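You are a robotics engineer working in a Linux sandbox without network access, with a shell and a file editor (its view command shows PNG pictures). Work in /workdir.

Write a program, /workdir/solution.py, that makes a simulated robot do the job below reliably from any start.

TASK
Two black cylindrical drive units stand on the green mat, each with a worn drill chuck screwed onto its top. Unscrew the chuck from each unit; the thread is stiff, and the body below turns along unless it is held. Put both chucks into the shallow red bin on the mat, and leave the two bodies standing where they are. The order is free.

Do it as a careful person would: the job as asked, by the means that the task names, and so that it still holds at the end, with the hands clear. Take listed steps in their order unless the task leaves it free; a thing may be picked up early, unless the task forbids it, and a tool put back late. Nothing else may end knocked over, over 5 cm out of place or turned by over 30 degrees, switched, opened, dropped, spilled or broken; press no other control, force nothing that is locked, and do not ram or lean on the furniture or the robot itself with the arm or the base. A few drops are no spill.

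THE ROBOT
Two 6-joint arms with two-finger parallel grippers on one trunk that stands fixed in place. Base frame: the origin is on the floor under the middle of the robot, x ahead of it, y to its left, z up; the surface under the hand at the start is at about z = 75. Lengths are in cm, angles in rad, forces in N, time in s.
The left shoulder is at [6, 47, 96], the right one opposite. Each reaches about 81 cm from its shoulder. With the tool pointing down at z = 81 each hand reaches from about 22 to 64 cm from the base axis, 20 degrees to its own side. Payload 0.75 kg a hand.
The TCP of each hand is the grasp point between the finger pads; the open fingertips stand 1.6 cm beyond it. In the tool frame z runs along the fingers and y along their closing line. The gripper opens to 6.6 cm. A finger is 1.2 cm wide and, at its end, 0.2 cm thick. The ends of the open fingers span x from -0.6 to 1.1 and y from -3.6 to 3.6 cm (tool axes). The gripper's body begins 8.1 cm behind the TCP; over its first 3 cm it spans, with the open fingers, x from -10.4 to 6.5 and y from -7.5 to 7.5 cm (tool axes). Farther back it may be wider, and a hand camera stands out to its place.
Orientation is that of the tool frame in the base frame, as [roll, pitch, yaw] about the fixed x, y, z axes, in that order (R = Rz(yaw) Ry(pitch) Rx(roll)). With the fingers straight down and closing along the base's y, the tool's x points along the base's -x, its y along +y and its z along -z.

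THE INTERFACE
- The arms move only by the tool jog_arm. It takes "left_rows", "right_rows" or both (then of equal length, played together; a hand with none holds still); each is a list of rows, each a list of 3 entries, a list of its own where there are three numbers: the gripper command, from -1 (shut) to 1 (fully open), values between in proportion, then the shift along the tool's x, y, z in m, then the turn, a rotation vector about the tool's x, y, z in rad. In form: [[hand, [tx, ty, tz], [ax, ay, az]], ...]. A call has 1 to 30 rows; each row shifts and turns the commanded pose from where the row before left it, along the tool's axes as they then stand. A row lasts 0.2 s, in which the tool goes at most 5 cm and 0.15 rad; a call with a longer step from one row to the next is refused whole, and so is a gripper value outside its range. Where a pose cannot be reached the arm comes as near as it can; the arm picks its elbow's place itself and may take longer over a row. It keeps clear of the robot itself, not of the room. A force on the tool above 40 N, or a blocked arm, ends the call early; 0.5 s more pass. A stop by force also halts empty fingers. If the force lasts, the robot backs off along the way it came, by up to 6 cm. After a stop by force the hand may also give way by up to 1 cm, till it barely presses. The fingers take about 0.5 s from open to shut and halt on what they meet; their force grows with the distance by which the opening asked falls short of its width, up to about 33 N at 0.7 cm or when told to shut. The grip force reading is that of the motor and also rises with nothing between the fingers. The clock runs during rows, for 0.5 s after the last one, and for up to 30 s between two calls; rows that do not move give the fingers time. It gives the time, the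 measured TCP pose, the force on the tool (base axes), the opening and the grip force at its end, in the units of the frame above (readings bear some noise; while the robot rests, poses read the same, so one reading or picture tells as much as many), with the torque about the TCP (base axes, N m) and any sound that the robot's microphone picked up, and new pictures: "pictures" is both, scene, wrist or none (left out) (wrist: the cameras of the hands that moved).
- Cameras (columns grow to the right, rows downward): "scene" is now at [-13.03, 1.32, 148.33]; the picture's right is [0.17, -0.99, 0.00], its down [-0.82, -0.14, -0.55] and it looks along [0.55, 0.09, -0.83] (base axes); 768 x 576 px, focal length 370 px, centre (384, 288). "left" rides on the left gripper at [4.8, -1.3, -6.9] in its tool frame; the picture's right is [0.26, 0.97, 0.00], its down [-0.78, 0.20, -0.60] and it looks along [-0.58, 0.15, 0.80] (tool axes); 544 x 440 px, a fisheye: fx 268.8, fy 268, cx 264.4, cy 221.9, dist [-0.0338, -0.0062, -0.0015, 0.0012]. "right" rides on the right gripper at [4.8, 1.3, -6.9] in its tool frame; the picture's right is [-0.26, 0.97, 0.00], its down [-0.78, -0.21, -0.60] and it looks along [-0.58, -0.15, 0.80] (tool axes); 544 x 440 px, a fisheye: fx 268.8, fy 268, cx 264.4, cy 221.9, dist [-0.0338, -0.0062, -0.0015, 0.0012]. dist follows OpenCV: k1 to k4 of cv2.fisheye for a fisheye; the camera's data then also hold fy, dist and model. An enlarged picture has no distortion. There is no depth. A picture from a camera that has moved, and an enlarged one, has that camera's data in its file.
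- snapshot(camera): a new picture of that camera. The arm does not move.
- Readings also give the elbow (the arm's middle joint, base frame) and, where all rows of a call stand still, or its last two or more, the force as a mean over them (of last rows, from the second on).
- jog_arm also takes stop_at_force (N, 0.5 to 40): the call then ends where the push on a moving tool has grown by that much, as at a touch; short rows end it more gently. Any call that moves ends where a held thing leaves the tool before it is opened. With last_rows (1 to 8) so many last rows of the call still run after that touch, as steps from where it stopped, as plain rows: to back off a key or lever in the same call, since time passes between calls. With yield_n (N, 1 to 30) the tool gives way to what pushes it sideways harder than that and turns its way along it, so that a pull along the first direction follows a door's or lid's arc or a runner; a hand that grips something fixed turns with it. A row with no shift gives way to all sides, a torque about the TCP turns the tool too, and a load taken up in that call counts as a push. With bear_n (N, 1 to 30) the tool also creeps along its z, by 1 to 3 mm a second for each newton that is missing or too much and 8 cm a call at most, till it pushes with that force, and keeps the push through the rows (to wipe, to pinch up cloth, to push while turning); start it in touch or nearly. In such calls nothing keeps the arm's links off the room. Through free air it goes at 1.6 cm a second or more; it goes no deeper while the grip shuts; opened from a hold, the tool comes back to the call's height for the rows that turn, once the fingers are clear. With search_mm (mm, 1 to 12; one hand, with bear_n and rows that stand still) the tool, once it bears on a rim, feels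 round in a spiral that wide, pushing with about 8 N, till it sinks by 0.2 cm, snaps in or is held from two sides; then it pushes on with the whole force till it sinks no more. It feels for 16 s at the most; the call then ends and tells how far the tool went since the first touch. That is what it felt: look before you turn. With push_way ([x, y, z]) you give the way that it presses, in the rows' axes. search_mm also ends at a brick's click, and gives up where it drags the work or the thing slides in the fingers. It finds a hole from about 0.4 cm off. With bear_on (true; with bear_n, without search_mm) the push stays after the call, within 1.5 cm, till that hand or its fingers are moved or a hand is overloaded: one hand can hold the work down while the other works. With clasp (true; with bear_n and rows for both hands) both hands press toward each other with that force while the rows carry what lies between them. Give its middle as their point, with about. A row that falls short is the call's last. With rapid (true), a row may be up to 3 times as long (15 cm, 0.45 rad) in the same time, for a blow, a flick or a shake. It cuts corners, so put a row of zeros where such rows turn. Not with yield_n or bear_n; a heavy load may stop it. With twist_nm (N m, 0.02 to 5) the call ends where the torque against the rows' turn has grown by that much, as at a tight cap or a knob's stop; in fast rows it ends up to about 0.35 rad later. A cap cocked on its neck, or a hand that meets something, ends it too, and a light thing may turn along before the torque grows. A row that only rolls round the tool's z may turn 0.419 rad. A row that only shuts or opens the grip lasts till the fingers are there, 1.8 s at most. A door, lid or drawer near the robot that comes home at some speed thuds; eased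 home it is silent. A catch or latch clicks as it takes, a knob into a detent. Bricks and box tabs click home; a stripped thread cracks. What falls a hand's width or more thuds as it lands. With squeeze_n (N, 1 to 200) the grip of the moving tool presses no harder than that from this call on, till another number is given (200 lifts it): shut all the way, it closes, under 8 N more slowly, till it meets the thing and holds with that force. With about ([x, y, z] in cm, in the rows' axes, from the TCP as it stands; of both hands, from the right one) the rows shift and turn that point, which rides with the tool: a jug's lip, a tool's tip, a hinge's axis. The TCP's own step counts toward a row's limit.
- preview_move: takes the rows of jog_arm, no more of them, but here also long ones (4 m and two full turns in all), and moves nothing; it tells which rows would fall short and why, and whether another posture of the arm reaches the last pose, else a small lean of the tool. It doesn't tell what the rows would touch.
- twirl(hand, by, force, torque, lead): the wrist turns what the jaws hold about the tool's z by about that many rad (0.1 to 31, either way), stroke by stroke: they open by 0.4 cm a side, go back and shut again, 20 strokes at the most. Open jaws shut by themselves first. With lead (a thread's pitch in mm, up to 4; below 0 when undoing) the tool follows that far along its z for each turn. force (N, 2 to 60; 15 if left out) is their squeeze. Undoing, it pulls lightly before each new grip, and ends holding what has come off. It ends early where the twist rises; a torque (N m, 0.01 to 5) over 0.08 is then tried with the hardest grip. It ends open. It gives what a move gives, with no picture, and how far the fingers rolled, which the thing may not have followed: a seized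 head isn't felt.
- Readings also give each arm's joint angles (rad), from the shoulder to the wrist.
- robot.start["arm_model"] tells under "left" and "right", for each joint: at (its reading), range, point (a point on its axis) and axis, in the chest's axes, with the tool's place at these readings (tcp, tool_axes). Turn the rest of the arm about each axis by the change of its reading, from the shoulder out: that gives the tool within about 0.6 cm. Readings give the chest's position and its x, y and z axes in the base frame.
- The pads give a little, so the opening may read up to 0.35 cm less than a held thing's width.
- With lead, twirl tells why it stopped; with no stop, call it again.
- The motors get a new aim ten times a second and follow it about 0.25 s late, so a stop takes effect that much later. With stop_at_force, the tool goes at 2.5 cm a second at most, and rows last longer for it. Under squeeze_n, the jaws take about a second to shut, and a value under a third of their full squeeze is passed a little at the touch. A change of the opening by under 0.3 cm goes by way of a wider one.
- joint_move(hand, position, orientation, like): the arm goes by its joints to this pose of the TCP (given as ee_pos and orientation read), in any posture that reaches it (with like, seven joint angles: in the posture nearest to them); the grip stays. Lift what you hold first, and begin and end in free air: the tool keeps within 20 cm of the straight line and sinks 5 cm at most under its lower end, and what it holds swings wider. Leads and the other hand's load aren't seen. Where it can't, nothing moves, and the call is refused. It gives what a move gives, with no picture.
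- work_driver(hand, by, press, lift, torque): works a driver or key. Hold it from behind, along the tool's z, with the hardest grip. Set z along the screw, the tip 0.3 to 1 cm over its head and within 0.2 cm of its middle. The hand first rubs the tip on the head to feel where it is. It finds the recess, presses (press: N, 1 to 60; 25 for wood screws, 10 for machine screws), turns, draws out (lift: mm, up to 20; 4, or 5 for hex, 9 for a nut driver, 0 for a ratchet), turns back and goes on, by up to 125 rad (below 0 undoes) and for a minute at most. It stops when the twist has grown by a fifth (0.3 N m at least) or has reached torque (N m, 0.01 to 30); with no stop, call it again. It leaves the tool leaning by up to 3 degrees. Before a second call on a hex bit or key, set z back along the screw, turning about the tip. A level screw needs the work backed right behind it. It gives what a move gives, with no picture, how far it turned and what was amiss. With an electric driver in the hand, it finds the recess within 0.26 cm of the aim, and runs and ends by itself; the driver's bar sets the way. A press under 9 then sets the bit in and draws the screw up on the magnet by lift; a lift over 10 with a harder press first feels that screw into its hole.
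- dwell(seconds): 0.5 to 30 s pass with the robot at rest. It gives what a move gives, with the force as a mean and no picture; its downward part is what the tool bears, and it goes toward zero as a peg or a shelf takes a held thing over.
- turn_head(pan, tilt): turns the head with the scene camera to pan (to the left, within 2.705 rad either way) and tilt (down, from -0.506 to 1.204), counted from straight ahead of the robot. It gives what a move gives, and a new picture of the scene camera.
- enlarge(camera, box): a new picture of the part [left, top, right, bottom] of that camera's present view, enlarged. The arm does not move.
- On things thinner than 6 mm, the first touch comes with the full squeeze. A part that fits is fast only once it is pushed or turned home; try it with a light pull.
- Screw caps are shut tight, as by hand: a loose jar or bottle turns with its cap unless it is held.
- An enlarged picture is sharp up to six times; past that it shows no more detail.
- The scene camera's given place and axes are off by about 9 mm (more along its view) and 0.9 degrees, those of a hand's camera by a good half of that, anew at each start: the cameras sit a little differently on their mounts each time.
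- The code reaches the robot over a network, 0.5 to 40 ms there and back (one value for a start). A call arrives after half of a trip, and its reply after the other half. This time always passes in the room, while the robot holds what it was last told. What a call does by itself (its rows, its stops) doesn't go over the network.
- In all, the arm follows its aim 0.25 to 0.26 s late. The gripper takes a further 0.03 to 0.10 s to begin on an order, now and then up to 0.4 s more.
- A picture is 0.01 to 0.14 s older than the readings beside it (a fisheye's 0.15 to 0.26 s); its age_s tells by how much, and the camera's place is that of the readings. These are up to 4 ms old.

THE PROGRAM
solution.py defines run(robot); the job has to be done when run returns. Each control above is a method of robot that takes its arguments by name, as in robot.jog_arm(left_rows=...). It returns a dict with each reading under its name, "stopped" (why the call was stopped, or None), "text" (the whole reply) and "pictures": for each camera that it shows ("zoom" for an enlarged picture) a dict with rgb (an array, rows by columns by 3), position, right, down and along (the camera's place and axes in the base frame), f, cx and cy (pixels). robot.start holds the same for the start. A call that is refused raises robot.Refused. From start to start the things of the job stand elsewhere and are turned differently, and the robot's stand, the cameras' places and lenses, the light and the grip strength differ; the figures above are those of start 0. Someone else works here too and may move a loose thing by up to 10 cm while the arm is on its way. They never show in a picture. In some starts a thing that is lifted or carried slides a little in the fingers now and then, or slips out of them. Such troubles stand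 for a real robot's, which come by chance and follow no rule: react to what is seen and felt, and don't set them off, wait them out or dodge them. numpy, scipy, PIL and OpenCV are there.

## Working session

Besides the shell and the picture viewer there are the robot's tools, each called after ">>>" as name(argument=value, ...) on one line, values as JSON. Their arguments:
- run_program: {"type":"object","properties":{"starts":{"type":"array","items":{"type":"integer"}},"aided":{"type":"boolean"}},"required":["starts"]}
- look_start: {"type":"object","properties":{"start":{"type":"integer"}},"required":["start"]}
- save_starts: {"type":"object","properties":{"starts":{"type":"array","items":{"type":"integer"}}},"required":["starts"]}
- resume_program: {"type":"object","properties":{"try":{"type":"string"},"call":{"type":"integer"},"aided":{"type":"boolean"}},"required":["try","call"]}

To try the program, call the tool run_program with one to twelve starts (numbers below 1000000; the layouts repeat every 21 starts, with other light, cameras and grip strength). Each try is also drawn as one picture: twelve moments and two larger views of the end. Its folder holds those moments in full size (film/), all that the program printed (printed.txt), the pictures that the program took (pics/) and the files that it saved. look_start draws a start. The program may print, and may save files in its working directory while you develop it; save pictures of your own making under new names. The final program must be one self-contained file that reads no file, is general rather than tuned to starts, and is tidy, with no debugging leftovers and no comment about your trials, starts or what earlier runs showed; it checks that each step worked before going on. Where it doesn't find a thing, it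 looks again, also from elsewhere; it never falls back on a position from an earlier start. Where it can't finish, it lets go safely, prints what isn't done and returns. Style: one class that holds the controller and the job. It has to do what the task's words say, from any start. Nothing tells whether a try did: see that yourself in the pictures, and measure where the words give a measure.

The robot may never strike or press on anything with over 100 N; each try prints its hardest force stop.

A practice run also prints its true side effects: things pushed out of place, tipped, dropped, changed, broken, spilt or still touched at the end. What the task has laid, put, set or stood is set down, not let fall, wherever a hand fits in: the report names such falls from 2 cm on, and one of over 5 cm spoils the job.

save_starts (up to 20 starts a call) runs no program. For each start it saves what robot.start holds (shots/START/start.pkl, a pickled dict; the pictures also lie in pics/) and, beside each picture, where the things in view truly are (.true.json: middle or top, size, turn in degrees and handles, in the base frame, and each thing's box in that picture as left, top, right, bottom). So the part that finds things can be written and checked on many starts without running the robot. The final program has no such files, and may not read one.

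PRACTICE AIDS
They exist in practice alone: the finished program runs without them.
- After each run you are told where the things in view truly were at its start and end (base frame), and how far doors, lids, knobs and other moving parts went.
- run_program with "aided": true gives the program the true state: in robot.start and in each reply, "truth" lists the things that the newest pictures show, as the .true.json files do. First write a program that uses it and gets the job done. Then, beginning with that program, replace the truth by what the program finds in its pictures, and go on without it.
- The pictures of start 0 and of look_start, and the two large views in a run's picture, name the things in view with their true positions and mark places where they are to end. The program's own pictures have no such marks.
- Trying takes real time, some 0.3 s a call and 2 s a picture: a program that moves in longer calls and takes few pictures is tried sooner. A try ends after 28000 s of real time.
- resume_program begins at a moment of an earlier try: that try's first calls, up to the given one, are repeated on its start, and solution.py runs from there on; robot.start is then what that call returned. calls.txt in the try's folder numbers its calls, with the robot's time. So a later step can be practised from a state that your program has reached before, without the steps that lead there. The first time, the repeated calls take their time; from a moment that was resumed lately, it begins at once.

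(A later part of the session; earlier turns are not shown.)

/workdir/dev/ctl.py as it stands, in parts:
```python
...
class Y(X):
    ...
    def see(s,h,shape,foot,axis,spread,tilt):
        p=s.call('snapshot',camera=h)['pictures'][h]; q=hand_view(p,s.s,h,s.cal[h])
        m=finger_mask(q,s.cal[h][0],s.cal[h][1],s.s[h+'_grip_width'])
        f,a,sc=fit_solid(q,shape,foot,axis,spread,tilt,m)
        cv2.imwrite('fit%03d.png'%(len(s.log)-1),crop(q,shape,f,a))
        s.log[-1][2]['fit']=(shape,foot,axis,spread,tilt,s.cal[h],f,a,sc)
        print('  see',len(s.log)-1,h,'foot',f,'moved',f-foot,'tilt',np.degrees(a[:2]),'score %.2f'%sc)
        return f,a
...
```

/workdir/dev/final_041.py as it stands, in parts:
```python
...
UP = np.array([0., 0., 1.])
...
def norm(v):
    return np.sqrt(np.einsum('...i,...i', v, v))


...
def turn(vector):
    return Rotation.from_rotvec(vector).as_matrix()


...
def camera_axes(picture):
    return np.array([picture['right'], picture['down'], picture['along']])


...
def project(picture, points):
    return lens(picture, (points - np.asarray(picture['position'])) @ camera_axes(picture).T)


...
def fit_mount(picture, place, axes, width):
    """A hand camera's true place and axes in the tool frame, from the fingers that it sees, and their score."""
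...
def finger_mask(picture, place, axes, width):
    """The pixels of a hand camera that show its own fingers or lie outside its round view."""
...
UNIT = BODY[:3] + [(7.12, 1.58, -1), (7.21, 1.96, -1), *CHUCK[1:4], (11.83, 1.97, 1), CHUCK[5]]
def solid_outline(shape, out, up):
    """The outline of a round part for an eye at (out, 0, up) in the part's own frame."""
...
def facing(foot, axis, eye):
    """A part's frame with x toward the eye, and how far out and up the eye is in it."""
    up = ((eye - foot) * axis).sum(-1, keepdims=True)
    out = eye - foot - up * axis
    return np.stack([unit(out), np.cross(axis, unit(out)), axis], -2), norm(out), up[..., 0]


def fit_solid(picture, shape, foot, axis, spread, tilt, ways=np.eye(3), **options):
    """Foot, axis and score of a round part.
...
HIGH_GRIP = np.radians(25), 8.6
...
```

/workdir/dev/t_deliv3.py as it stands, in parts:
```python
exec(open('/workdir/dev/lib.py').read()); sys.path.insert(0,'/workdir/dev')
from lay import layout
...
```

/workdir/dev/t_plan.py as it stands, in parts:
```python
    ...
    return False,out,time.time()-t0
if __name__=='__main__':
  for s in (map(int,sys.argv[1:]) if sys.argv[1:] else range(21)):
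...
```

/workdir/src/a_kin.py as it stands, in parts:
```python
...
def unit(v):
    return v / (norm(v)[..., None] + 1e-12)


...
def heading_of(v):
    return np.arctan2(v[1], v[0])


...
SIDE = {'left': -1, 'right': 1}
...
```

```bash
cd /workdir; cat > dev/t_lean.py <<'E'
import sys, json, glob, os, time, cv2, numpy as np
sys.path.insert(0, '/workdir/dev')
from final_041 import *
np.set_printoptions(precision=2, suppress=True, linewidth=200)
def ortho(A):
    u, _, v = np.linalg.svd(np.array(A, float)); return u @ v
NOM = {'right': (np.array([4.8, 1.3, -6.9]), ortho([[-.26, .97, 0], [-.78, -.21, -.6], [-.58, -.15, .8]])),
       'left': (np.array([4.8, -1.3, -6.9]), ortho([[.26, .97, 0], [-.78, .2, -.6], [-.58, .15, .8]]))}
def load(f):
    pic = json.load(open(f[:-3] + 'json')); pic['rgb'] = cv2.imread(f)[:, :, ::-1].copy(); hand = f.split('_')[-1][:-4]
    R = ortho(camera_axes(pic)).T @ NOM[hand][1]; p = pic['position'] - R @ NOM[hand][0]
    return pic, hand, p, R
def files(d, hand): return sorted(glob.glob(d + '/pics/*_%s.png' % hand), key=lambda f: int(os.path.basename(f).split('_')[0]))
def mount_of(d, hand):
    best = None
    for f in files(d, hand)[1:4]:
        pic = load(f)[0]; m = fit_mount(pic, *NOM[hand], 6.6); best = m if best is None or m[-1] > best[-1] else best
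        if best[-1] > .55: break
    return best
def prepared(f, mount, width):
    pic, hand, p, R = load(f); place, axes, _ = mount
    pic['position'] = p + R @ place; pic['right'], pic['down'], pic['along'] = axes @ R.T; pic['hidden'] = finger_mask(pic, place, axes, width)
    return pic, p, R
def draw(pic, shape, foot, axis, text):
    F, out, up = facing(foot, axis, np.asarray(pic['position'])); P, T, pol, _ = solid_outline(shape, out, up)
    im = (255 * (pic['rgb'][:, :, ::-1] / 255.) ** .7).astype(np.uint8).copy()
    for v, q in zip(project(pic, P @ F + foot), pol): cv2.circle(im, tuple(int(round(t)) for t in v), 2, [(0, 255, 255), (0, 0, 255), (255, 100, 0)][int(q)], -1)
    im = cv2.resize(im, (400, 324)); cv2.putText(im, text, (3, 16), 0, .5, (0, 255, 0), 1); return im
if __name__ == '__main__':
    d = 'runs/042_start223'; m = mount_of(d, 'right'); print(m)
    pic, p, R = prepared(d + '/pics/287_right.png', m, 6.6)
    foot, upright, s = fit_solid(pic, UNIT, p + 4.5 * R[:, 2] + .3 * R[:, 0] - 9 * UP, UP, .8, .05); print('upright', upright, s)
    rows = []
    for n in (292, 294, 296, 298, 300, 302, 304, 306, 309, 311):
        pic, p, R = prepared(d + '/pics/%d_right.png' % n, m, 4.); row = []
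        print(n, 'p', p, 'z', R[:, 2])
        for lean in (0, .75, -.75):
            axis = turn(lean * R[:, 1]) @ upright
            f, a, s = fit_solid(pic, UNIT, p + .3 * R[:, 0] - HIGH_GRIP[1] * axis, axis, .5, .22)
            print('    guess %.2f lean' % lean, a - upright, '%.2f' % norm(a - upright), 'score %.2f' % s, 'grip point', R.T @ (f + 8.6 * a - p))
            row.append(draw(pic, UNIT, f, a, '%d g%.2f l%.2f s%.2f' % (n, lean, norm(a - upright), s)))
        if n in (294, 304, 306, 311): rows.append(np.hstack(row))
    cv2.imwrite('pics/s223b.png', np.vstack(rows))
E
time python3 dev/t_lean.py
```

```text
(array([ 4.4 ,  1.48, -6.17]), array([[-0.25,  0.97,  0.  ],
       [-0.78, -0.2 , -0.6 ],
       [-0.58, -0.15,  0.8 ]]), np.float64(0.6408485259965078))
upright [0.02 0.04 1.  ] 0.474294408462362
292 p [ 55.1  -22.84  82.98] z [-0.01  0.9  -0.44]
    guess 0.00 lean [ 0.    0.01 -0.  ] 0.01 score 0.41 grip point [ 0.16 -0.08 -0.06]
    guess 0.75 lean [ 0.    0.02 -0.  ] 0.02 score 0.31 grip point [ 0.16 -0.06 -0.03]
    guess -0.75 lean [ 0.01 -0.   -0.  ] 0.01 score 0.30 grip point [ 0.16 -0.09 -0.08]
294 p [ 54.39 -18.86  83.15] z [ 0.01  0.89 -0.45]
    guess 0.00 lean [-0.07  0.37 -0.09] 0.39 score 0.21 grip point [-0.26  0.45  1.21]
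    guess 0.75 lean [-0.03  0.47 -0.14] 0.50 score 0.20 grip point [-0.04  0.23  1.59]
    guess -0.75 lean [-0.1  -1.   -0.75] 1.26 score 0.05 grip point [ 0.99 -0.14 -0.2 ]
296 p [ 54.01 -22.49  82.77] z [-0.02  0.88 -0.48]
    guess 0.00 lean [-0.    0.02 -0.  ] 0.02 score 0.43 grip point [ 0.13 -0.08 -0.37]
    guess 0.75 lean [-0.05  0.08 -0.01] 0.09 score 0.20 grip point [ 0.14  0.11 -0.23]
    guess -0.75 lean [-0.    0.01 -0.  ] 0.01 score 0.31 grip point [ 0.13 -0.08 -0.38]
298 p [ 52.83 -13.9   82.8 ] z [ 0.01  0.9  -0.44]
    guess 0.00 lean [ 0.02  0.02 -0.  ] 0.03 score 0.37 grip point [ 0.11 -0.13 -0.31]
    guess 0.75 lean [ 0.02  0.03 -0.  ] 0.03 score 0.28 grip point [ 0.12 -0.12 -0.32]
    guess -0.75 lean [ 0.03 -0.12 -0.  ] 0.12 score 0.18 grip point [ 0.05 -0.06  0.14]
300 p [49.78 -9.62 82.9 ] z [-0.02  0.89 -0.46]
    guess 0.00 lean [ 0.01  0.09 -0.01] 0.09 score 0.40 grip point [ 0.13 -0.11 -0.32]
    guess 0.75 lean [ 0.01  0.1  -0.01] 0.10 score 0.35 grip point [ 0.14 -0.13 -0.31]
    guess -0.75 lean [ 0.01  0.04 -0.  ] 0.04 score 0.18 grip point [ 0.08 -0.09 -0.28]
302 p [47.64 -6.09 82.96] z [-0.    0.89 -0.45]
    guess 0.00 lean [ 0.    0.17 -0.02] 0.17 score 0.39 grip point [ 0.11 -0.01 -0.28]
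    guess 0.75 lean [ 0.05  0.22 -0.04] 0.23 score 0.24 grip point [ 0.2  -0.21 -0.11]
    guess -0.75 lean [ 0.06 -0.37 -0.06] 0.38 score 0.13 grip point [-0.21  0.07  0.5 ]
304 p [46.2  -1.54 83.04] z [-0.01  0.89 -0.46]
    guess 0.00 lean [-0.05  0.47 -0.14] 0.49 score 0.17 grip point [-0.05  0.2   1.3 ]
    guess 0.75 lean [-0.04  0.47 -0.14] 0.49 score 0.13 grip point [-0.05  0.15  1.26]
    guess -0.75 lean [ 0.03 -1.01 -0.74] 1.25 score 0.15 grip point [ 1.04  0.64 -0.01]
306 p [44.26  3.08 82.75] z [-0.01  0.89 -0.46]
    guess 0.00 lean [ 0.01  0.52 -0.17] 0.55 score 0.15 grip point [-0.11  0.07  1.02]
    guess 0.75 lean [-0.01  0.59 -0.22] 0.63 score 0.17 grip point [0.06 0.12 1.31]
    guess -0.75 lean [ 0.02 -0.49 -0.11] 0.51 score 0.04 grip point [-1.32  0.37 -1.04]
309 p [45.64  6.21 82.55] z [-0.01  0.89 -0.46]
    guess 0.00 lean [ 0.07  0.42 -0.12] 0.44 score 0.11 grip point [-0.41 -0.17  0.16]
    guess 0.75 lean [ 0.06  0.9  -0.68] 1.13 score 0.16 grip point [ 0.74 -0.59  0.89]
    guess -0.75 lean [ 0.23 -0.6  -0.21] 0.67 score 0.06 grip point [ 0.56 -0.29  1.08]
311 p [45.58  6.44 82.6 ] z [-0.01  0.89 -0.45]
    guess 0.00 lean [ 0.06  0.34 -0.08] 0.36 score 0.14 grip point [-0.55 -0.18  0.27]
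    guess 0.75 lean [ 0.04  0.9  -0.66] 1.12 score 0.17 grip point [ 0.8  -0.57  0.83]
    guess -0.75 lean [ 0.26 -0.67 -0.27] 0.77 score 0.06 grip point [ 0.72 -0.65  0.39]
real	0m11.555s
user	0m10.721s
sys	0m0.502s
```

View /workdir/pics/s223b.png

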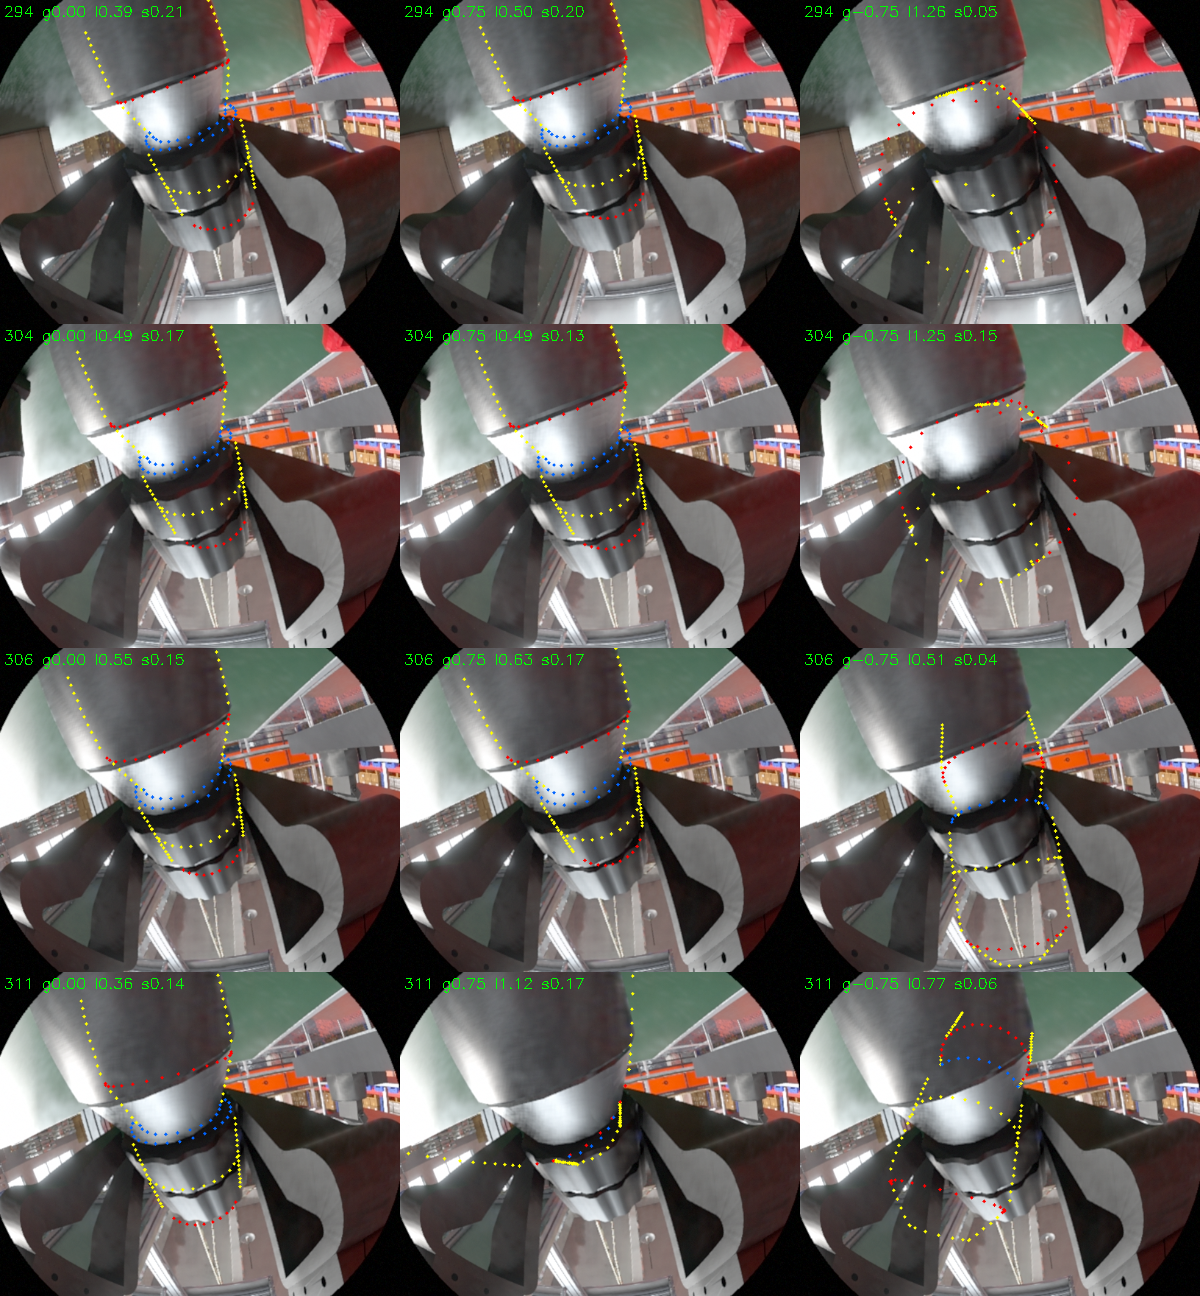

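```bash
cd /workdir; cat > dev/t_lean2.py <<'E'
from t_lean import *
import pickle
out = []
for d in sorted(glob.glob('runs/0[234]*')):
    for hand in SIDE:
        fs = files(d, hand); info = []
        for f in fs:
            pic = json.load(open(f[:-3] + 'json')); R = ortho(camera_axes(pic)).T @ NOM[hand][1]; p = pic['position'] - R @ NOM[hand][0]
            info.append((int(os.path.basename(f).split('_')[0]), p, np.degrees(-np.arcsin(R[2, 2])), heading_of(R[:, 2])))
        i = 3
        while i < len(fs) - 1:
            j = i
            while j + 1 < len(fs) and info[j + 1][0] - info[j][0] <= 3 and abs(info[j + 1][1][2] - info[j][1][2]) < 1.2 and abs(info[j][1][2] - 83.6) < 3 and abs(info[j + 1][3] - info[i][3]) < .12 and abs(info[j][2] - 25) < 8: j += 1
            if j > i: out.append((d, hand, fs[i - 1], fs[i:j + 1])); print(d, hand, info[i][0], info[j][0], j - i + 1, info[i][1], info[j][1])
            i = j + 1
pickle.dump(out, open('dev/lean_sets.pkl', 'wb'))
E
cd /workdir && time PYTHONPATH=dev python3 dev/t_lean2.py
```

```text
Traceback (most recent call last):
  File "/workdir/dev/t_lean2.py", line 1, in <module>
    from t_lean import *
  File "/workdir/dev/t_lean.py", line 1, in <module>
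    import sys, json, glob, os, time, cv2, numpy as np
ModuleNotFoundError: No module named 'cv2'

real	0m0.030s
user	0m0.017s
sys	0m0.013s
```

```bash
cd /workdir && time python3 dev/t_lean2.py
```

```text
runs/040_start136 left 260 266 4 [57.53  5.3  83.34] [52.41  6.9  83.33]
runs/041_start210 left 278 282 3 [57.73  0.25 84.13] [55.36 -2.25 84.14]
runs/041_start211 right 459 461 2 [49.85 -5.85 83.23] [53.4  -0.54 82.69]
runs/041_start212 left 228 236 5 [53.55  9.26 85.01] [49.94 -1.7  84.82]
runs/041_start213 left 216 231 8 [56.82 12.53 84.79] [62.41  0.82 84.67]
runs/041_start213 right 26 30 3 [53.94  1.35 83.99] [52.5  -1.57 84.05]
runs/041_start214 left 185 203 9 [62.41 24.53 84.57] [37.67  7.75 84.24]
runs/041_start218 left 25 29 3 [53.04  5.65 83.12] [54.28  1.68 83.5 ]
runs/041_start218 left 242 250 5 [62.29 15.33 82.91] [54.84  6.58 82.93]
runs/041_start219 left 306 321 8 [62.23 21.17 84.49] [48.87 -1.74 83.92]
runs/041_start220 left 247 249 2 [56.39  4.32 84.61] [56.    4.56 84.73]
runs/041_start221 left 211 217 4 [62.75  7.33 84.59] [59.33  1.31 84.61]
runs/042_start222 left 243 253 6 [63.75 18.03 84.01] [55.09  2.88 84.01]
runs/042_start223 right 292 311 10 [ 55.1  -22.84  82.98] [45.58  6.44 82.6 ]
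runs/042_start226 left 234 238 3 [56.06  0.72 83.69] [54.59 -0.29 83.68]
runs/042_start230 left 231 239 5 [55.97 12.34 83.31] [53.78  0.48 83.18]
runs/042_start234 left 65 67 2 [57.71  4.56 84.55] [58.27  5.28 84.51]
runs/042_start234 left 334 353 10 [46.74 24.88 85.05] [53.49 -2.73 84.54]
runs/042_start234 right 376 378 2 [52.44  0.3  84.7 ] [52.1   0.32 84.23]
runs/042_start241 left 271 275 3 [57.7   4.98 83.23] [56.33  4.95 83.19]
real	0m1.514s
user	0m0.618s
sys	0m0.081s
```

```bash
cd /workdir; cat > dev/t_lean3.py <<'E'
from t_lean import *
import pickle
from multiprocessing import Pool
def fit_held(picture, p, R, upright):
    axes = [turn(lean * R[:, 1]) @ upright for lean in np.linspace(-.9, .9, 13)]
    return [fit_solid(picture, UNIT, p + .3 * R[:, 0] - HIGH_GRIP[1] * axis, axis, .3, .06, tries=500, seeds=8) for axis in axes]
def one(job):
    d, hand, before, fs = job; cv2.setNumThreads(1)
    m = mount_of(d, hand); pic, p, R = prepared(before, m, 6.6)
    foot, upright, s = fit_solid(pic, UNIT, p + 4.5 * R[:, 2] + .3 * R[:, 0] - 9 * UP, UP, .8, .05); text = ['%s %s upright %s %.2f' % (d, hand, upright, s)]; ims = []
    for f in fs:
        pic, p, R = prepared(f, m, 4.); t = time.process_time(); fits = fit_held(pic, p, R, upright); t = time.process_time() - t
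        ft, a, s = max(fits, key=lambda x: x[2]); ang = lambda a: np.arcsin(np.cross(upright, a) @ R[:, 1])
        second = max([x[2] for x in fits if abs(ang(x[1]) - ang(a)) > .2], default=0)
        n = os.path.basename(f)[:3]
        text.append('   %s z %.1f lean %.2f (%.2f) score %.2f second %.2f grip %s t %.1f' % (n, p[2], ang(a), norm(a - upright), s, second, R.T @ (ft + 8.6 * a - p), t))
        if norm(a - upright) > .17 or s < .25: ims.append(draw(pic, UNIT, ft, a, '%s %s l%.2f s%.2f' % (d[-3:], n, ang(a), s)))
    return text, ims
if __name__ == '__main__':
    ims = []
    for text, i in Pool(2).imap(one, pickle.load(open('dev/lean_sets.pkl', 'rb'))): print('\n'.join(text)); ims += i
    ims = ims[:20]
    while len(ims) % 4: ims.append(np.zeros_like(ims[0]))
    cv2.imwrite('pics/lean3.png', np.vstack([np.hstack(ims[i:i + 4]) for i in range(0, len(ims), 4)]))
E
time OMP_NUM_THREADS=1 OPENBLAS_NUM_THREADS=1 python3 dev/t_lean3.py
```

```text
runs/040_start136 left upright [-0.05 -0.05  1.  ] 0.51
   260 z 83.3 lean -0.04 (0.04) score 0.40 second 0.14 grip [0.17 0.05 0.04] t 2.4
   262 z 83.3 lean -0.02 (0.03) score 0.41 second 0.17 grip [0.18 0.06 0.04] t 2.1
   264 z 83.3 lean -0.02 (0.04) score 0.43 second 0.10 grip [0.18 0.06 0.04] t 2.2
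   266 z 83.3 lean -0.02 (0.04) score 0.43 second 0.18 grip [0.19 0.06 0.03] t 2.2
runs/041_start210 left upright [0.04 0.04 1.  ] 0.48
   278 z 84.1 lean 0.03 (0.03) score 0.42 second 0.11 grip [ 0.29  0.07 -0.02] t 2.4
   280 z 84.1 lean 0.03 (0.03) score 0.39 second 0.13 grip [ 0.28  0.08 -0.01] t 2.1
   282 z 84.1 lean -0.01 (0.01) score 0.40 second 0.09 grip [ 0.28  0.07 -0.01] t 2.1
runs/041_start211 right upright [-0.04 -0.    1.  ] -0.15
   459 z 83.2 lean 0.17 (0.17) score -0.19 second -0.21 grip [ 0.27 -0.38 -1.45] t 2.1
   461 z 82.7 lean -0.51 (0.51) score -0.04 second -0.04 grip [0.86 0.39 0.12] t 2.0
runs/041_start212 left upright [-0.04  0.05  1.  ] 0.45
   228 z 85.0 lean 0.03 (0.03) score 0.44 second 0.11 grip [ 0.53  0.05 -0.18] t 2.1
   230 z 85.0 lean 0.05 (0.06) score 0.43 second 0.13 grip [ 0.53  0.04 -0.17] t 2.1
   232 z 84.9 lean 0.06 (0.06) score 0.43 second 0.11 grip [ 0.53  0.05 -0.18] t 2.1
   234 z 84.8 lean 0.05 (0.05) score 0.43 second 0.11 grip [ 0.54  0.05 -0.19] t 2.1
   236 z 84.8 lean 0.04 (0.04) score 0.44 second 0.10 grip [ 0.54  0.05 -0.19] t 2.1
runs/041_start213 left upright [-0.02  0.05  1.  ] 0.50
   216 z 84.8 lean 0.01 (0.01) score 0.49 second 0.11 grip [ 0.43  0.1  -0.02] t 2.1
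   218 z 84.9 lean 0.41 (0.41) score 0.36 second 0.22 grip [0.42 0.12 0.2 ] t 2.1
   220 z 84.9 lean 0.38 (0.38) score 0.36 second 0.23 grip [0.42 0.11 0.2 ] t 2.1
   222 z 84.8 lean 0.40 (0.40) score 0.36 second 0.21 grip [0.43 0.11 0.2 ] t 2.1
   224 z 84.8 lean 0.42 (0.42) score 0.39 second 0.16 grip [0.42 0.1  0.16] t 2.1
   227 z 84.7 lean 0.45 (0.44) score 0.31 second 0.20 grip [0.44 0.12 0.2 ] t 2.1
   229 z 84.5 lean 0.12 (0.12) score 0.38 second 0.22 grip [ 0.34  0.12 -0.15] t 2.2
   231 z 84.7 lean 0.12 (0.13) score 0.37 second 0.21 grip [ 0.34  0.13 -0.16] t 2.1
runs/041_start213 right upright [ 0.02 -0.01  1.  ] 0.49
   026 z 84.0 lean -0.01 (0.01) score 0.42 second 0.11 grip [ 0.18 -0.08 -0.08] t 2.1
   028 z 84.3 lean 0.00 (0.00) score 0.44 second 0.09 grip [ 0.18 -0.08 -0.07] t 2.0
   030 z 84.0 lean 0.00 (0.01) score 0.45 second 0.05 grip [ 0.18 -0.08 -0.08] t 2.1
runs/041_start214 left upright [-0.02  0.02  1.  ] 0.48
   185 z 84.6 lean -0.00 (0.01) score 0.40 second 0.14 grip [ 0.59  0.11 -0.12] t 2.1
   188 z 84.5 lean 0.00 (0.01) score 0.41 second 0.15 grip [ 0.59  0.1  -0.11] t 2.2
   190 z 84.5 lean 0.02 (0.02) score 0.38 second 0.16 grip [ 0.59  0.1  -0.11] t 2.2
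   192 z 84.4 lean 0.01 (0.01) score 0.43 second 0.17 grip [ 0.59  0.09 -0.11] t 2.1
   194 z 84.4 lean 0.02 (0.02) score 0.37 second 0.15 grip [ 0.6   0.07 -0.11] t 2.2
   196 z 84.4 lean 0.03 (0.03) score 0.42 second 0.14 grip [ 0.6   0.07 -0.12] t 2.6
   198 z 84.3 lean 0.03 (0.04) score 0.44 second 0.17 grip [ 0.6   0.07 -0.14] t 2.5
   201 z 84.3 lean 0.03 (0.03) score 0.44 second 0.14 grip [ 0.6   0.06 -0.12] t 2.7
   203 z 84.2 lean 0.04 (0.04) score 0.43 second 0.22 grip [ 0.6   0.05 -0.11] t 2.7
runs/041_start218 left upright [-0.    0.01  1.  ] 0.42
   025 z 83.1 lean 0.02 (0.02) score 0.44 second 0.16 grip [ 0.23  0.08 -0.24] t 2.2
   027 z 83.4 lean 0.24 (0.24) score 0.32 second 0.15 grip [ 0.16  0.1  -0.17] t 2.2
   029 z 83.5 lean 0.23 (0.23) score 0.30 second 0.14 grip [ 0.14  0.09 -0.17] t 2.1
runs/041_start218 left upright [ 0.   -0.01  1.  ] 0.49
   242 z 82.9 lean 0.02 (0.02) score 0.43 second 0.16 grip [-0.09  0.12 -0.17] t 2.5
   244 z 82.9 lean 0.09 (0.09) score 0.32 second 0.24 grip [-0.03  0.03 -0.1 ] t 2.3
   246 z 82.8 lean 0.01 (0.01) score 0.40 second 0.16 grip [-0.1   0.09 -0.18] t 2.7
   248 z 83.2 lean 0.01 (0.01) score 0.39 second 0.14 grip [-0.09  0.06 -0.18] t 2.8
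   250 z 82.9 lean 0.02 (0.02) score 0.39 second 0.18 grip [-0.1   0.1  -0.18] t 2.7
runs/041_start219 left upright [ 0.01 -0.02  1.  ] 0.48
   306 z 84.5 lean -0.01 (0.05) score 0.37 second 0.18 grip [ 0.4   0.18 -0.22] t 2.7
   309 z 84.4 lean 0.00 (0.04) score 0.39 second 0.11 grip [ 0.39  0.12 -0.24] t 2.8
   311 z 84.1 lean 0.00 (0.03) score 0.44 second 0.13 grip [ 0.4   0.09 -0.23] t 2.7
   313 z 84.1 lean -0.04 (0.05) score 0.43 second 0.13 grip [ 0.39  0.08 -0.34] t 2.3
   315 z 84.2 lean -0.05 (0.06) score 0.41 second 0.09 grip [ 0.39  0.07 -0.35] t 2.2
   317 z 84.1 lean -0.04 (0.05) score 0.41 second 0.12 grip [ 0.39  0.07 -0.36] t 2.2
   319 z 83.9 lean -0.01 (0.02) score 0.41 second 0.14 grip [ 0.4   0.09 -0.25] t 2.3
   321 z 83.9 lean -0.02 (0.04) score 0.39 second 0.11 grip [ 0.37  0.07 -0.35] t 2.2
runs/041_start220 left upright [-0.07 -0.02  1.  ] 0.17
   247 z 84.6 lean 0.04 (0.04) score 0.40 second 0.10 grip [1.61 0.11 0.36] t 2.7
   249 z 84.7 lean 0.04 (0.05) score 0.42 second 0.10 grip [1.61 0.1  0.36] t 2.7
runs/041_start221 left upright [0.01 0.05 1.  ] 0.49
   211 z 84.6 lean -0.00 (0.02) score 0.45 second 0.19 grip [0.27 0.11 0.12] t 2.6
   213 z 84.5 lean -0.00 (0.01) score 0.44 second 0.21 grip [0.27 0.1  0.12] t 2.4
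   215 z 84.5 lean 0.03 (0.04) score 0.40 second 0.16 grip [0.24 0.09 0.14] t 2.3
   217 z 84.6 lean 0.02 (0.02) score 0.40 second 0.18 grip [0.25 0.1  0.13] t 2.4
runs/042_start222 left upright [0.   0.01 1.  ] 0.49
   243 z 84.0 lean -0.01 (0.01) score 0.52 second 0.10 grip [ 0.34  0.03 -0.1 ] t 2.3
   245 z 84.0 lean -0.01 (0.02) score 0.51 second 0.16 grip [ 0.34  0.04 -0.11] t 2.3
   247 z 84.0 lean -0.01 (0.01) score 0.52 second 0.14 grip [ 0.34  0.04 -0.13] t 2.3
   249 z 84.1 lean -0.01 (0.02) score 0.47 second 0.15 grip [ 0.34  0.05 -0.13] t 2.3
   251 z 84.1 lean -0.02 (0.02) score 0.49 second 0.15 grip [ 0.34  0.07 -0.13] t 2.1
   253 z 84.0 lean -0.02 (0.02) score 0.50 second 0.15 grip [ 0.34  0.05 -0.13] t 2.0
runs/042_start223 right upright [0.02 0.04 1.  ] 0.47
   292 z 83.0 lean 0.01 (0.01) score 0.41 second 0.09 grip [ 0.16 -0.09 -0.06] t 2.2
   294 z 83.1 lean 0.49 (0.49) score 0.18 second 0.14 grip [ 0.25 -0.24  0.23] t 2.2
   296 z 82.8 lean 0.02 (0.02) score 0.40 second 0.11 grip [ 0.13 -0.1  -0.36] t 2.2
   298 z 82.8 lean 0.02 (0.02) score 0.37 second 0.14 grip [ 0.11 -0.13 -0.32] t 2.3
   300 z 82.9 lean 0.10 (0.10) score 0.40 second 0.17 grip [ 0.13 -0.12 -0.31] t 2.4
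   302 z 83.0 lean 0.16 (0.16) score 0.37 second 0.17 grip [ 0.12 -0.11 -0.33] t 2.4
   304 z 83.0 lean 0.24 (0.24) score 0.14 second 0.10 grip [-0.26 -0.15  0.16] t 2.4
   306 z 82.7 lean 0.29 (0.30) score 0.16 second 0.13 grip [-0.2  -0.23 -0.07] t 2.2
   309 z 82.6 lean 0.46 (0.46) score 0.14 second 0.08 grip [-0.25 -0.15  0.11] t 2.1
   311 z 82.6 lean 0.41 (0.41) score 0.10 second 0.07 grip [-0.29 -0.11  0.07] t 2.1
runs/042_start226 left upright [ 0. -0.  1.] 0.54
   234 z 83.7 lean -0.04 (0.04) score 0.41 second 0.13 grip [ 0.13  0.07 -0.08] t 2.2
   236 z 83.7 lean -0.01 (0.02) score 0.40 second 0.14 grip [ 0.13  0.07 -0.08] t 2.2
   238 z 83.7 lean 0.04 (0.04) score 0.38 second 0.13 grip [ 0.14  0.04 -0.03] t 2.1
runs/042_start230 left upright [-0.02 -0.02  1.  ] 0.41
   231 z 83.3 lean 0.02 (0.02) score 0.46 second 0.19 grip [-0.03  0.04 -0.06] t 2.1
   233 z 83.1 lean 0.06 (0.06) score 0.45 second 0.16 grip [-0.04  0.04 -0.04] t 2.0
   235 z 83.3 lean 0.06 (0.06) score 0.46 second 0.16 grip [-0.04  0.03 -0.05] t 2.0
   237 z 83.2 lean 0.06 (0.07) score 0.45 second 0.14 grip [-0.03  0.04 -0.06] t 2.0
   239 z 83.2 lean 0.05 (0.05) score 0.43 second 0.14 grip [-0.04  0.05 -0.06] t 2.0
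runs/042_start234 left upright [-0.    0.03  1.  ] 0.53
   065 z 84.6 lean -0.02 (0.03) score 0.40 second 0.14 grip [ 0.28  0.1  -0.13] t 2.0
   067 z 84.5 lean -0.04 (0.04) score 0.42 second 0.15 grip [ 0.28  0.1  -0.14] t 2.0
runs/042_start234 left upright [0.   0.05 1.  ] 0.46
   334 z 85.0 lean -0.01 (0.01) score 0.45 second 0.08 grip [ 0.39  0.06 -0.19] t 2.0
   337 z 84.7 lean 0.01 (0.01) score 0.42 second 0.13 grip [ 0.37  0.05 -0.18] t 1.9
   339 z 84.8 lean 0.02 (0.03) score 0.39 second 0.07 grip [ 0.37  0.06 -0.17] t 1.9
   341 z 84.8 lean 0.05 (0.05) score 0.39 second 0.15 grip [ 0.39  0.06 -0.15] t 2.0
   343 z 84.7 lean 0.07 (0.07) score 0.43 second 0.14 grip [ 0.41  0.06 -0.15] t 2.0
   345 z 84.7 lean 0.08 (0.09) score 0.39 second 0.15 grip [ 0.42  0.06 -0.14] t 2.1
   347 z 85.0 lean 0.22 (0.22) score 0.42 second 0.15 grip [ 0.42  0.09 -0.17] t 2.2
   349 z 84.7 lean -0.00 (0.02) score 0.43 second 0.13 grip [ 0.42  0.05 -0.26] t 2.2
   351 z 84.9 lean -0.02 (0.02) score 0.44 second 0.13 grip [ 0.4   0.05 -0.23] t 2.2
   353 z 84.5 lean 0.02 (0.02) score 0.43 second 0.13 grip [ 0.41  0.06 -0.22] t 2.1
runs/042_start234 right upright [ 0.01 -0.01  1.  ] 0.45
   376 z 84.7 lean -0.02 (0.02) score 0.41 second 0.23 grip [ 0.23 -0.07 -0.12] t 2.0
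   378 z 84.2 lean 0.02 (0.03) score 0.37 second 0.22 grip [ 0.29  0.05 -0.1 ] t 1.9
runs/042_start241 left upright [-0.05 -0.06  1.  ] 0.51
   271 z 83.2 lean 0.03 (0.03) score 0.45 second 0.18 grip [ 0.18  0.11 -0.06] t 1.9
   273 z 83.2 lean -0.00 (0.01) score 0.42 second 0.20 grip [ 0.14  0.11 -0.09] t 2.0
   275 z 83.2 lean 0.02 (0.02) score 0.44 second 0.18 grip [ 0.16  0.11 -0.1 ] t 2.0
real	1m59.172s
user	3m31.990s
sys	0m13.346s
```

View /workdir/pics/lean3.png

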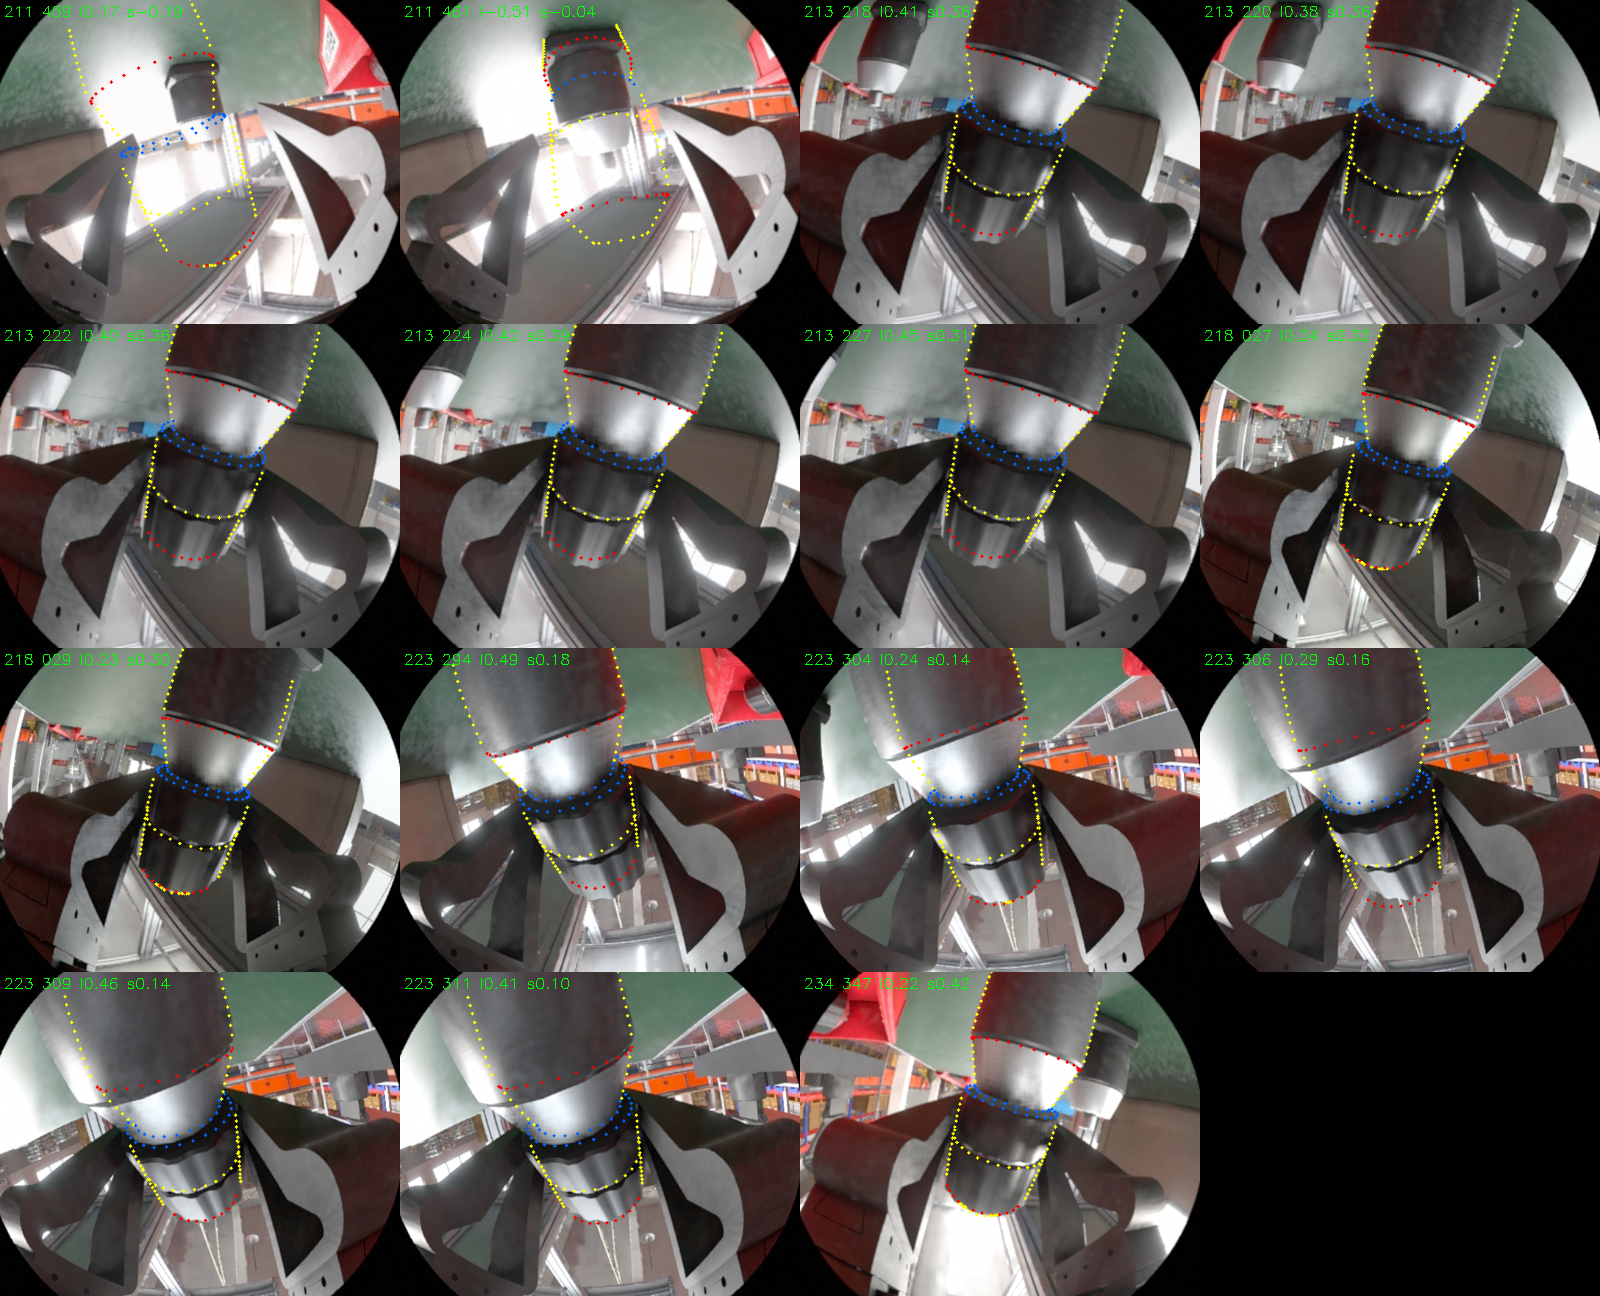

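```bash
cd /workdir; cat > dev/t_lean4.py <<'E'
from t_lean import *
from multiprocessing import Pool
def one(job):
    dim, spread, tilt, leans, tries = job; cv2.setNumThreads(1); text = [str(job)]; ims = []
    for d, hand, upright, ns in (('runs/042_start223', 'right', [.02, .04, 1], (294, 302, 304, 306, 309, 311)), ('runs/041_start213', 'left', [-.02, .05, 1], (218, 227))):
        m = mount_of(d, hand); upright = unit(np.array(upright))
        for n in ns:
            pic, p, R = prepared('%s/pics/%03d_%s.png' % (d, n, hand), m, 4.); t = time.process_time()
            axes = [turn(lean * R[:, 1]) @ upright for lean in np.linspace(-.8, .8, leans)]
            fits = [fit_solid(dict(pic, rgb=dim * pic['rgb']), UNIT, p + .3 * R[:, 0] - HIGH_GRIP[1] * axis, axis, spread, tilt, tries=tries, seeds=12) for axis in axes]
            t = time.process_time() - t
            ft, a, s = max(fits, key=lambda x: x[2]); ang = lambda a: np.arcsin(np.cross(upright, a) @ R[:, 1])
            second = max([x[2] for x in fits if abs(ang(x[1]) - ang(a)) > .2], default=0)
            text.append('   %s lean %.2f (%.2f) score %.2f second %.2f grip %s t %.1f' % (n, ang(a), norm(a - upright), s, second, R.T @ (ft + 8.6 * a - p), t))
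            ims.append(draw(pic, UNIT, ft, a, '%s %s l%.2f s%.2f' % (d[-3:], n, ang(a), s)))
    return text, ims
if __name__ == '__main__':
    ims = []
    for text, i in Pool(2).imap(one, [(.6, .4, .08, 9, 1000), (.35, .4, .08, 9, 1000)]): print('\n'.join(text)); ims += i
    cv2.imwrite('pics/lean4.png', np.vstack([np.hstack(ims[i:i + 4]) for i in range(0, len(ims), 4)]))
E
time OMP_NUM_THREADS=1 OPENBLAS_NUM_THREADS=1 python3 dev/t_lean4.py
```

```text
(0.6, 0.4, 0.08, 9, 1000)
   294 lean 0.26 (0.27) score 0.21 second 0.12 grip [-0.43  0.36  0.61] t 2.1
   302 lean 0.16 (0.16) score 0.40 second 0.18 grip [ 0.12 -0.1  -0.33] t 2.1
   304 lean 0.24 (0.24) score 0.19 second 0.16 grip [-0.3  -0.16  0.15] t 2.0
   306 lean 0.36 (0.36) score 0.19 second 0.18 grip [-0.29 -0.19  0.14] t 2.0
   309 lean 0.43 (0.43) score 0.17 second 0.16 grip [-0.32 -0.14  0.09] t 2.0
   311 lean 0.73 (0.72) score 0.16 second 0.16 grip [ 0.52 -0.34  0.22] t 2.1
   218 lean 0.41 (0.40) score 0.36 second 0.22 grip [0.41 0.11 0.2 ] t 2.0
   227 lean 0.45 (0.45) score 0.29 second 0.23 grip [0.45 0.14 0.23] t 2.0
(0.35, 0.4, 0.08, 9, 1000)
   294 lean 0.27 (0.27) score 0.20 second 0.12 grip [-0.42  0.39  0.63] t 2.1
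   302 lean 0.16 (0.16) score 0.39 second 0.18 grip [ 0.11 -0.08 -0.32] t 2.0
   304 lean 0.24 (0.24) score 0.20 second 0.17 grip [-0.29 -0.15  0.15] t 2.1
   306 lean 0.74 (0.72) score 0.23 second 0.20 grip [ 0.78 -0.31  0.14] t 1.9
   309 lean 0.74 (0.73) score 0.18 second 0.18 grip [ 0.51 -0.32  0.23] t 2.0
   311 lean 0.42 (0.42) score 0.19 second 0.18 grip [-0.4  -0.18  0.14] t 1.9
   218 lean 0.44 (0.44) score 0.25 second 0.21 grip [0.49 0.16 0.32] t 2.0
   227 lean 0.44 (0.44) score 0.31 second 0.22 grip [0.45 0.13 0.21] t 2.0
real	0m19.339s
user	0m32.149s
sys	0m1.845s
```

View /workdir/pics/lean4.png

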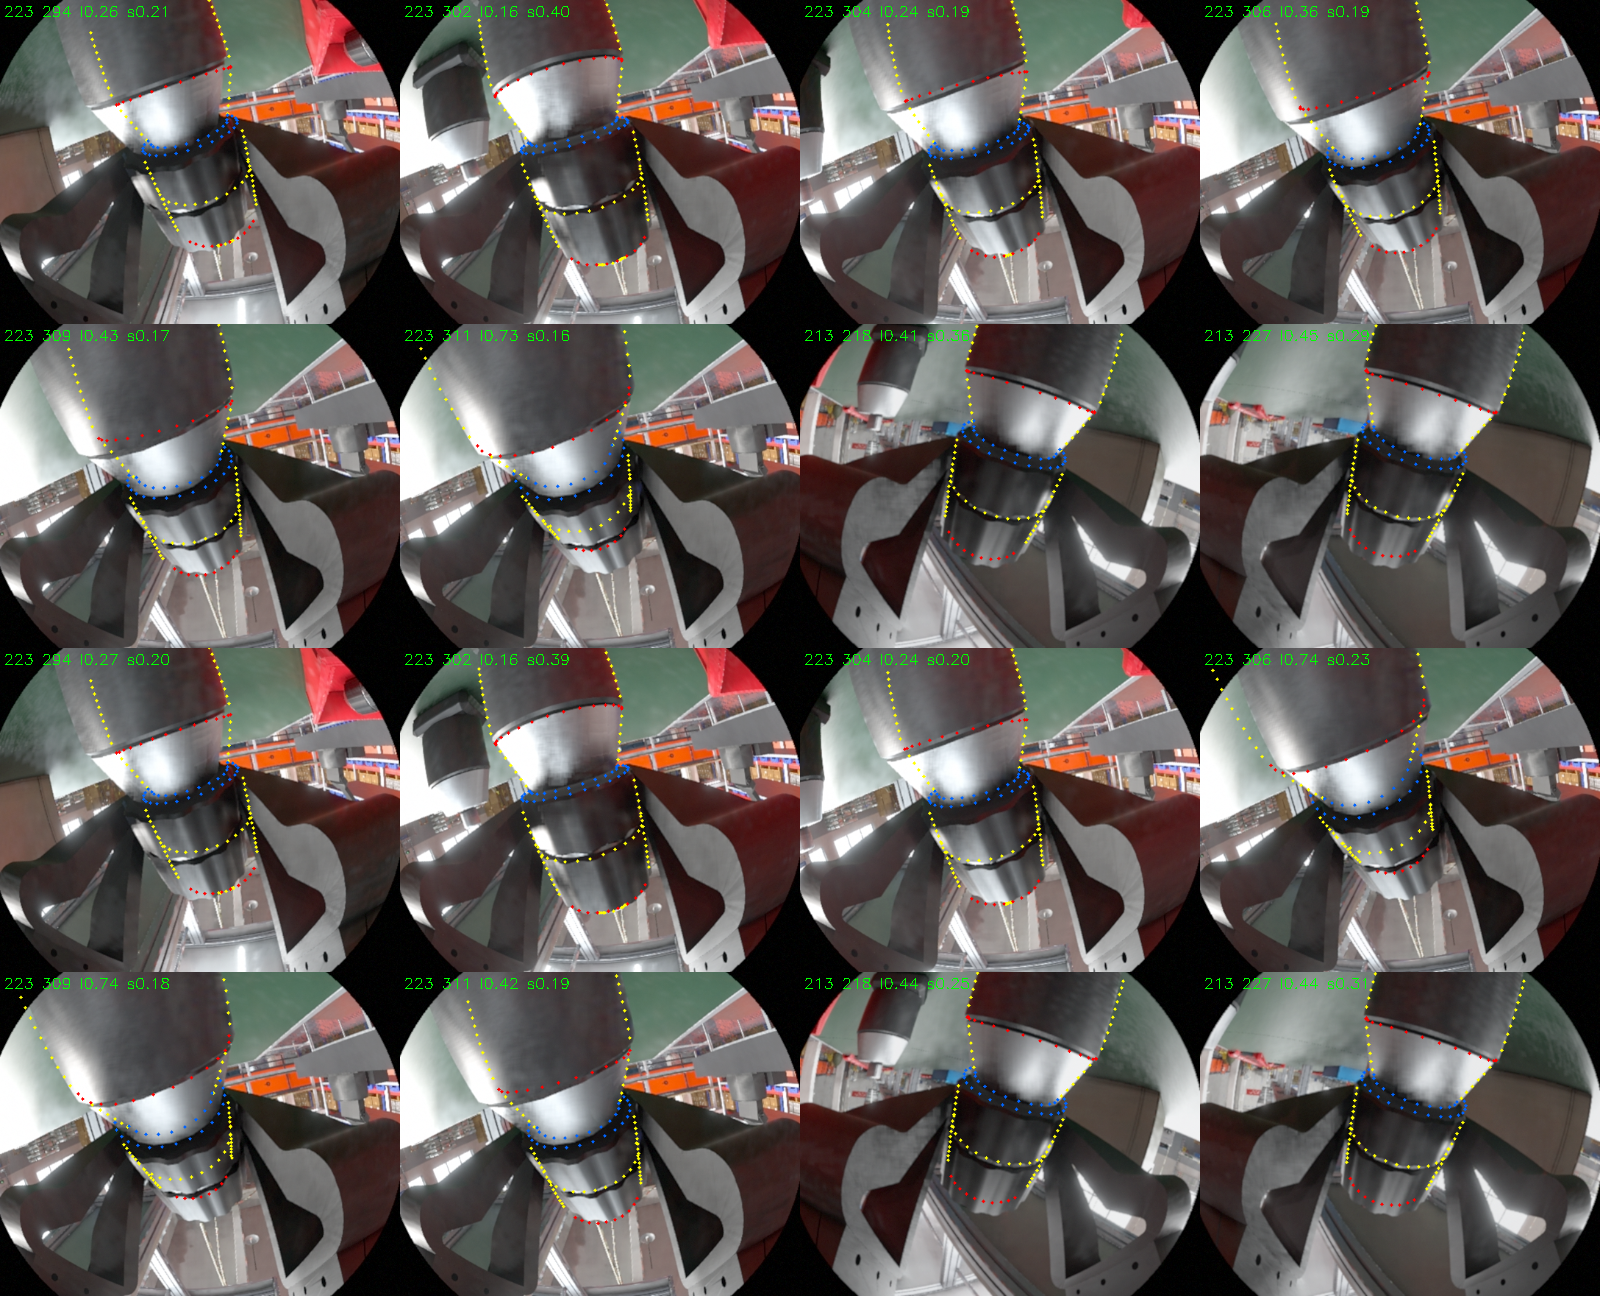

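```bash
cd /workdir; cat > dev/t_lean5.py <<'E'
from t_lean import *
from multiprocessing import Pool
def one(n):
    cv2.setNumThreads(1); d, hand, upright = 'runs/042_start223', 'right', unit(np.array([.02, .04, 1])); m = mount_of(d, hand)
    pic, p, R = prepared('%s/pics/%03d_%s.png' % (d, n, hand), m, 4.)
    fits = []
    for lean in (.3, .45, .6):
        axis = turn(lean * R[:, 1]) @ upright
        for dz in (-.6, -1.2):
            for dx in (-.5, .2):
                fits.append(fit_solid(dict(pic, rgb=.6 * pic['rgb']), UNIT, p + R @ [dx, -.1, dz] - 8.6 * axis, axis, .3, .06, tries=1500, seeds=16))
    ang = lambda a: np.arcsin(np.cross(upright, a) @ R[:, 1]); fits.sort(key=lambda x: -x[2])
    text = ['   %s lean %.2f score %.2f grip %s' % (n, ang(a), s, R.T @ (ft + 8.6 * a - p)) for ft, a, s in fits[:3]]
    ft, a, s = fits[0]
    return text, [draw(pic, UNIT, ft, a, '%s l%.2f s%.2f' % (n, ang(a), s))]
if __name__ == '__main__':
    ims = []
    for text, i in Pool(2).imap(one, [294, 304, 306, 311]): print('\n'.join(text)); ims += i
    cv2.imwrite('pics/lean5.png', np.hstack(ims))
E
time OMP_NUM_THREADS=1 OPENBLAS_NUM_THREADS=1 python3 dev/t_lean5.py
```

```text
   294 lean 0.44 score 0.28 grip [ 0.14 -0.14  0.02]
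   294 lean 0.41 score 0.26 grip [ 0.07 -0.1  -0.1 ]
   294 lean 0.41 score 0.25 grip [ 0.08 -0.11 -0.08]
   304 lean 0.48 score 0.26 grip [ 0.21 -0.2  -0.15]
   304 lean 0.47 score 0.23 grip [ 0.19 -0.18 -0.18]
   304 lean 0.47 score 0.20 grip [ 0.2  -0.18 -0.19]
   306 lean 0.57 score 0.25 grip [ 0.23 -0.28 -0.12]
   306 lean 0.56 score 0.25 grip [ 0.2  -0.27 -0.15]
   306 lean 0.55 score 0.23 grip [ 0.19 -0.25 -0.17]
   311 lean 0.61 score 0.25 grip [ 0.2  -0.13 -0.21]
   311 lean 0.39 score 0.22 grip [-0.13  0.01 -0.14]
   311 lean 0.60 score 0.21 grip [ 0.17 -0.1  -0.24]
real	0m7.294s
user	0m12.505s
sys	0m0.740s
```

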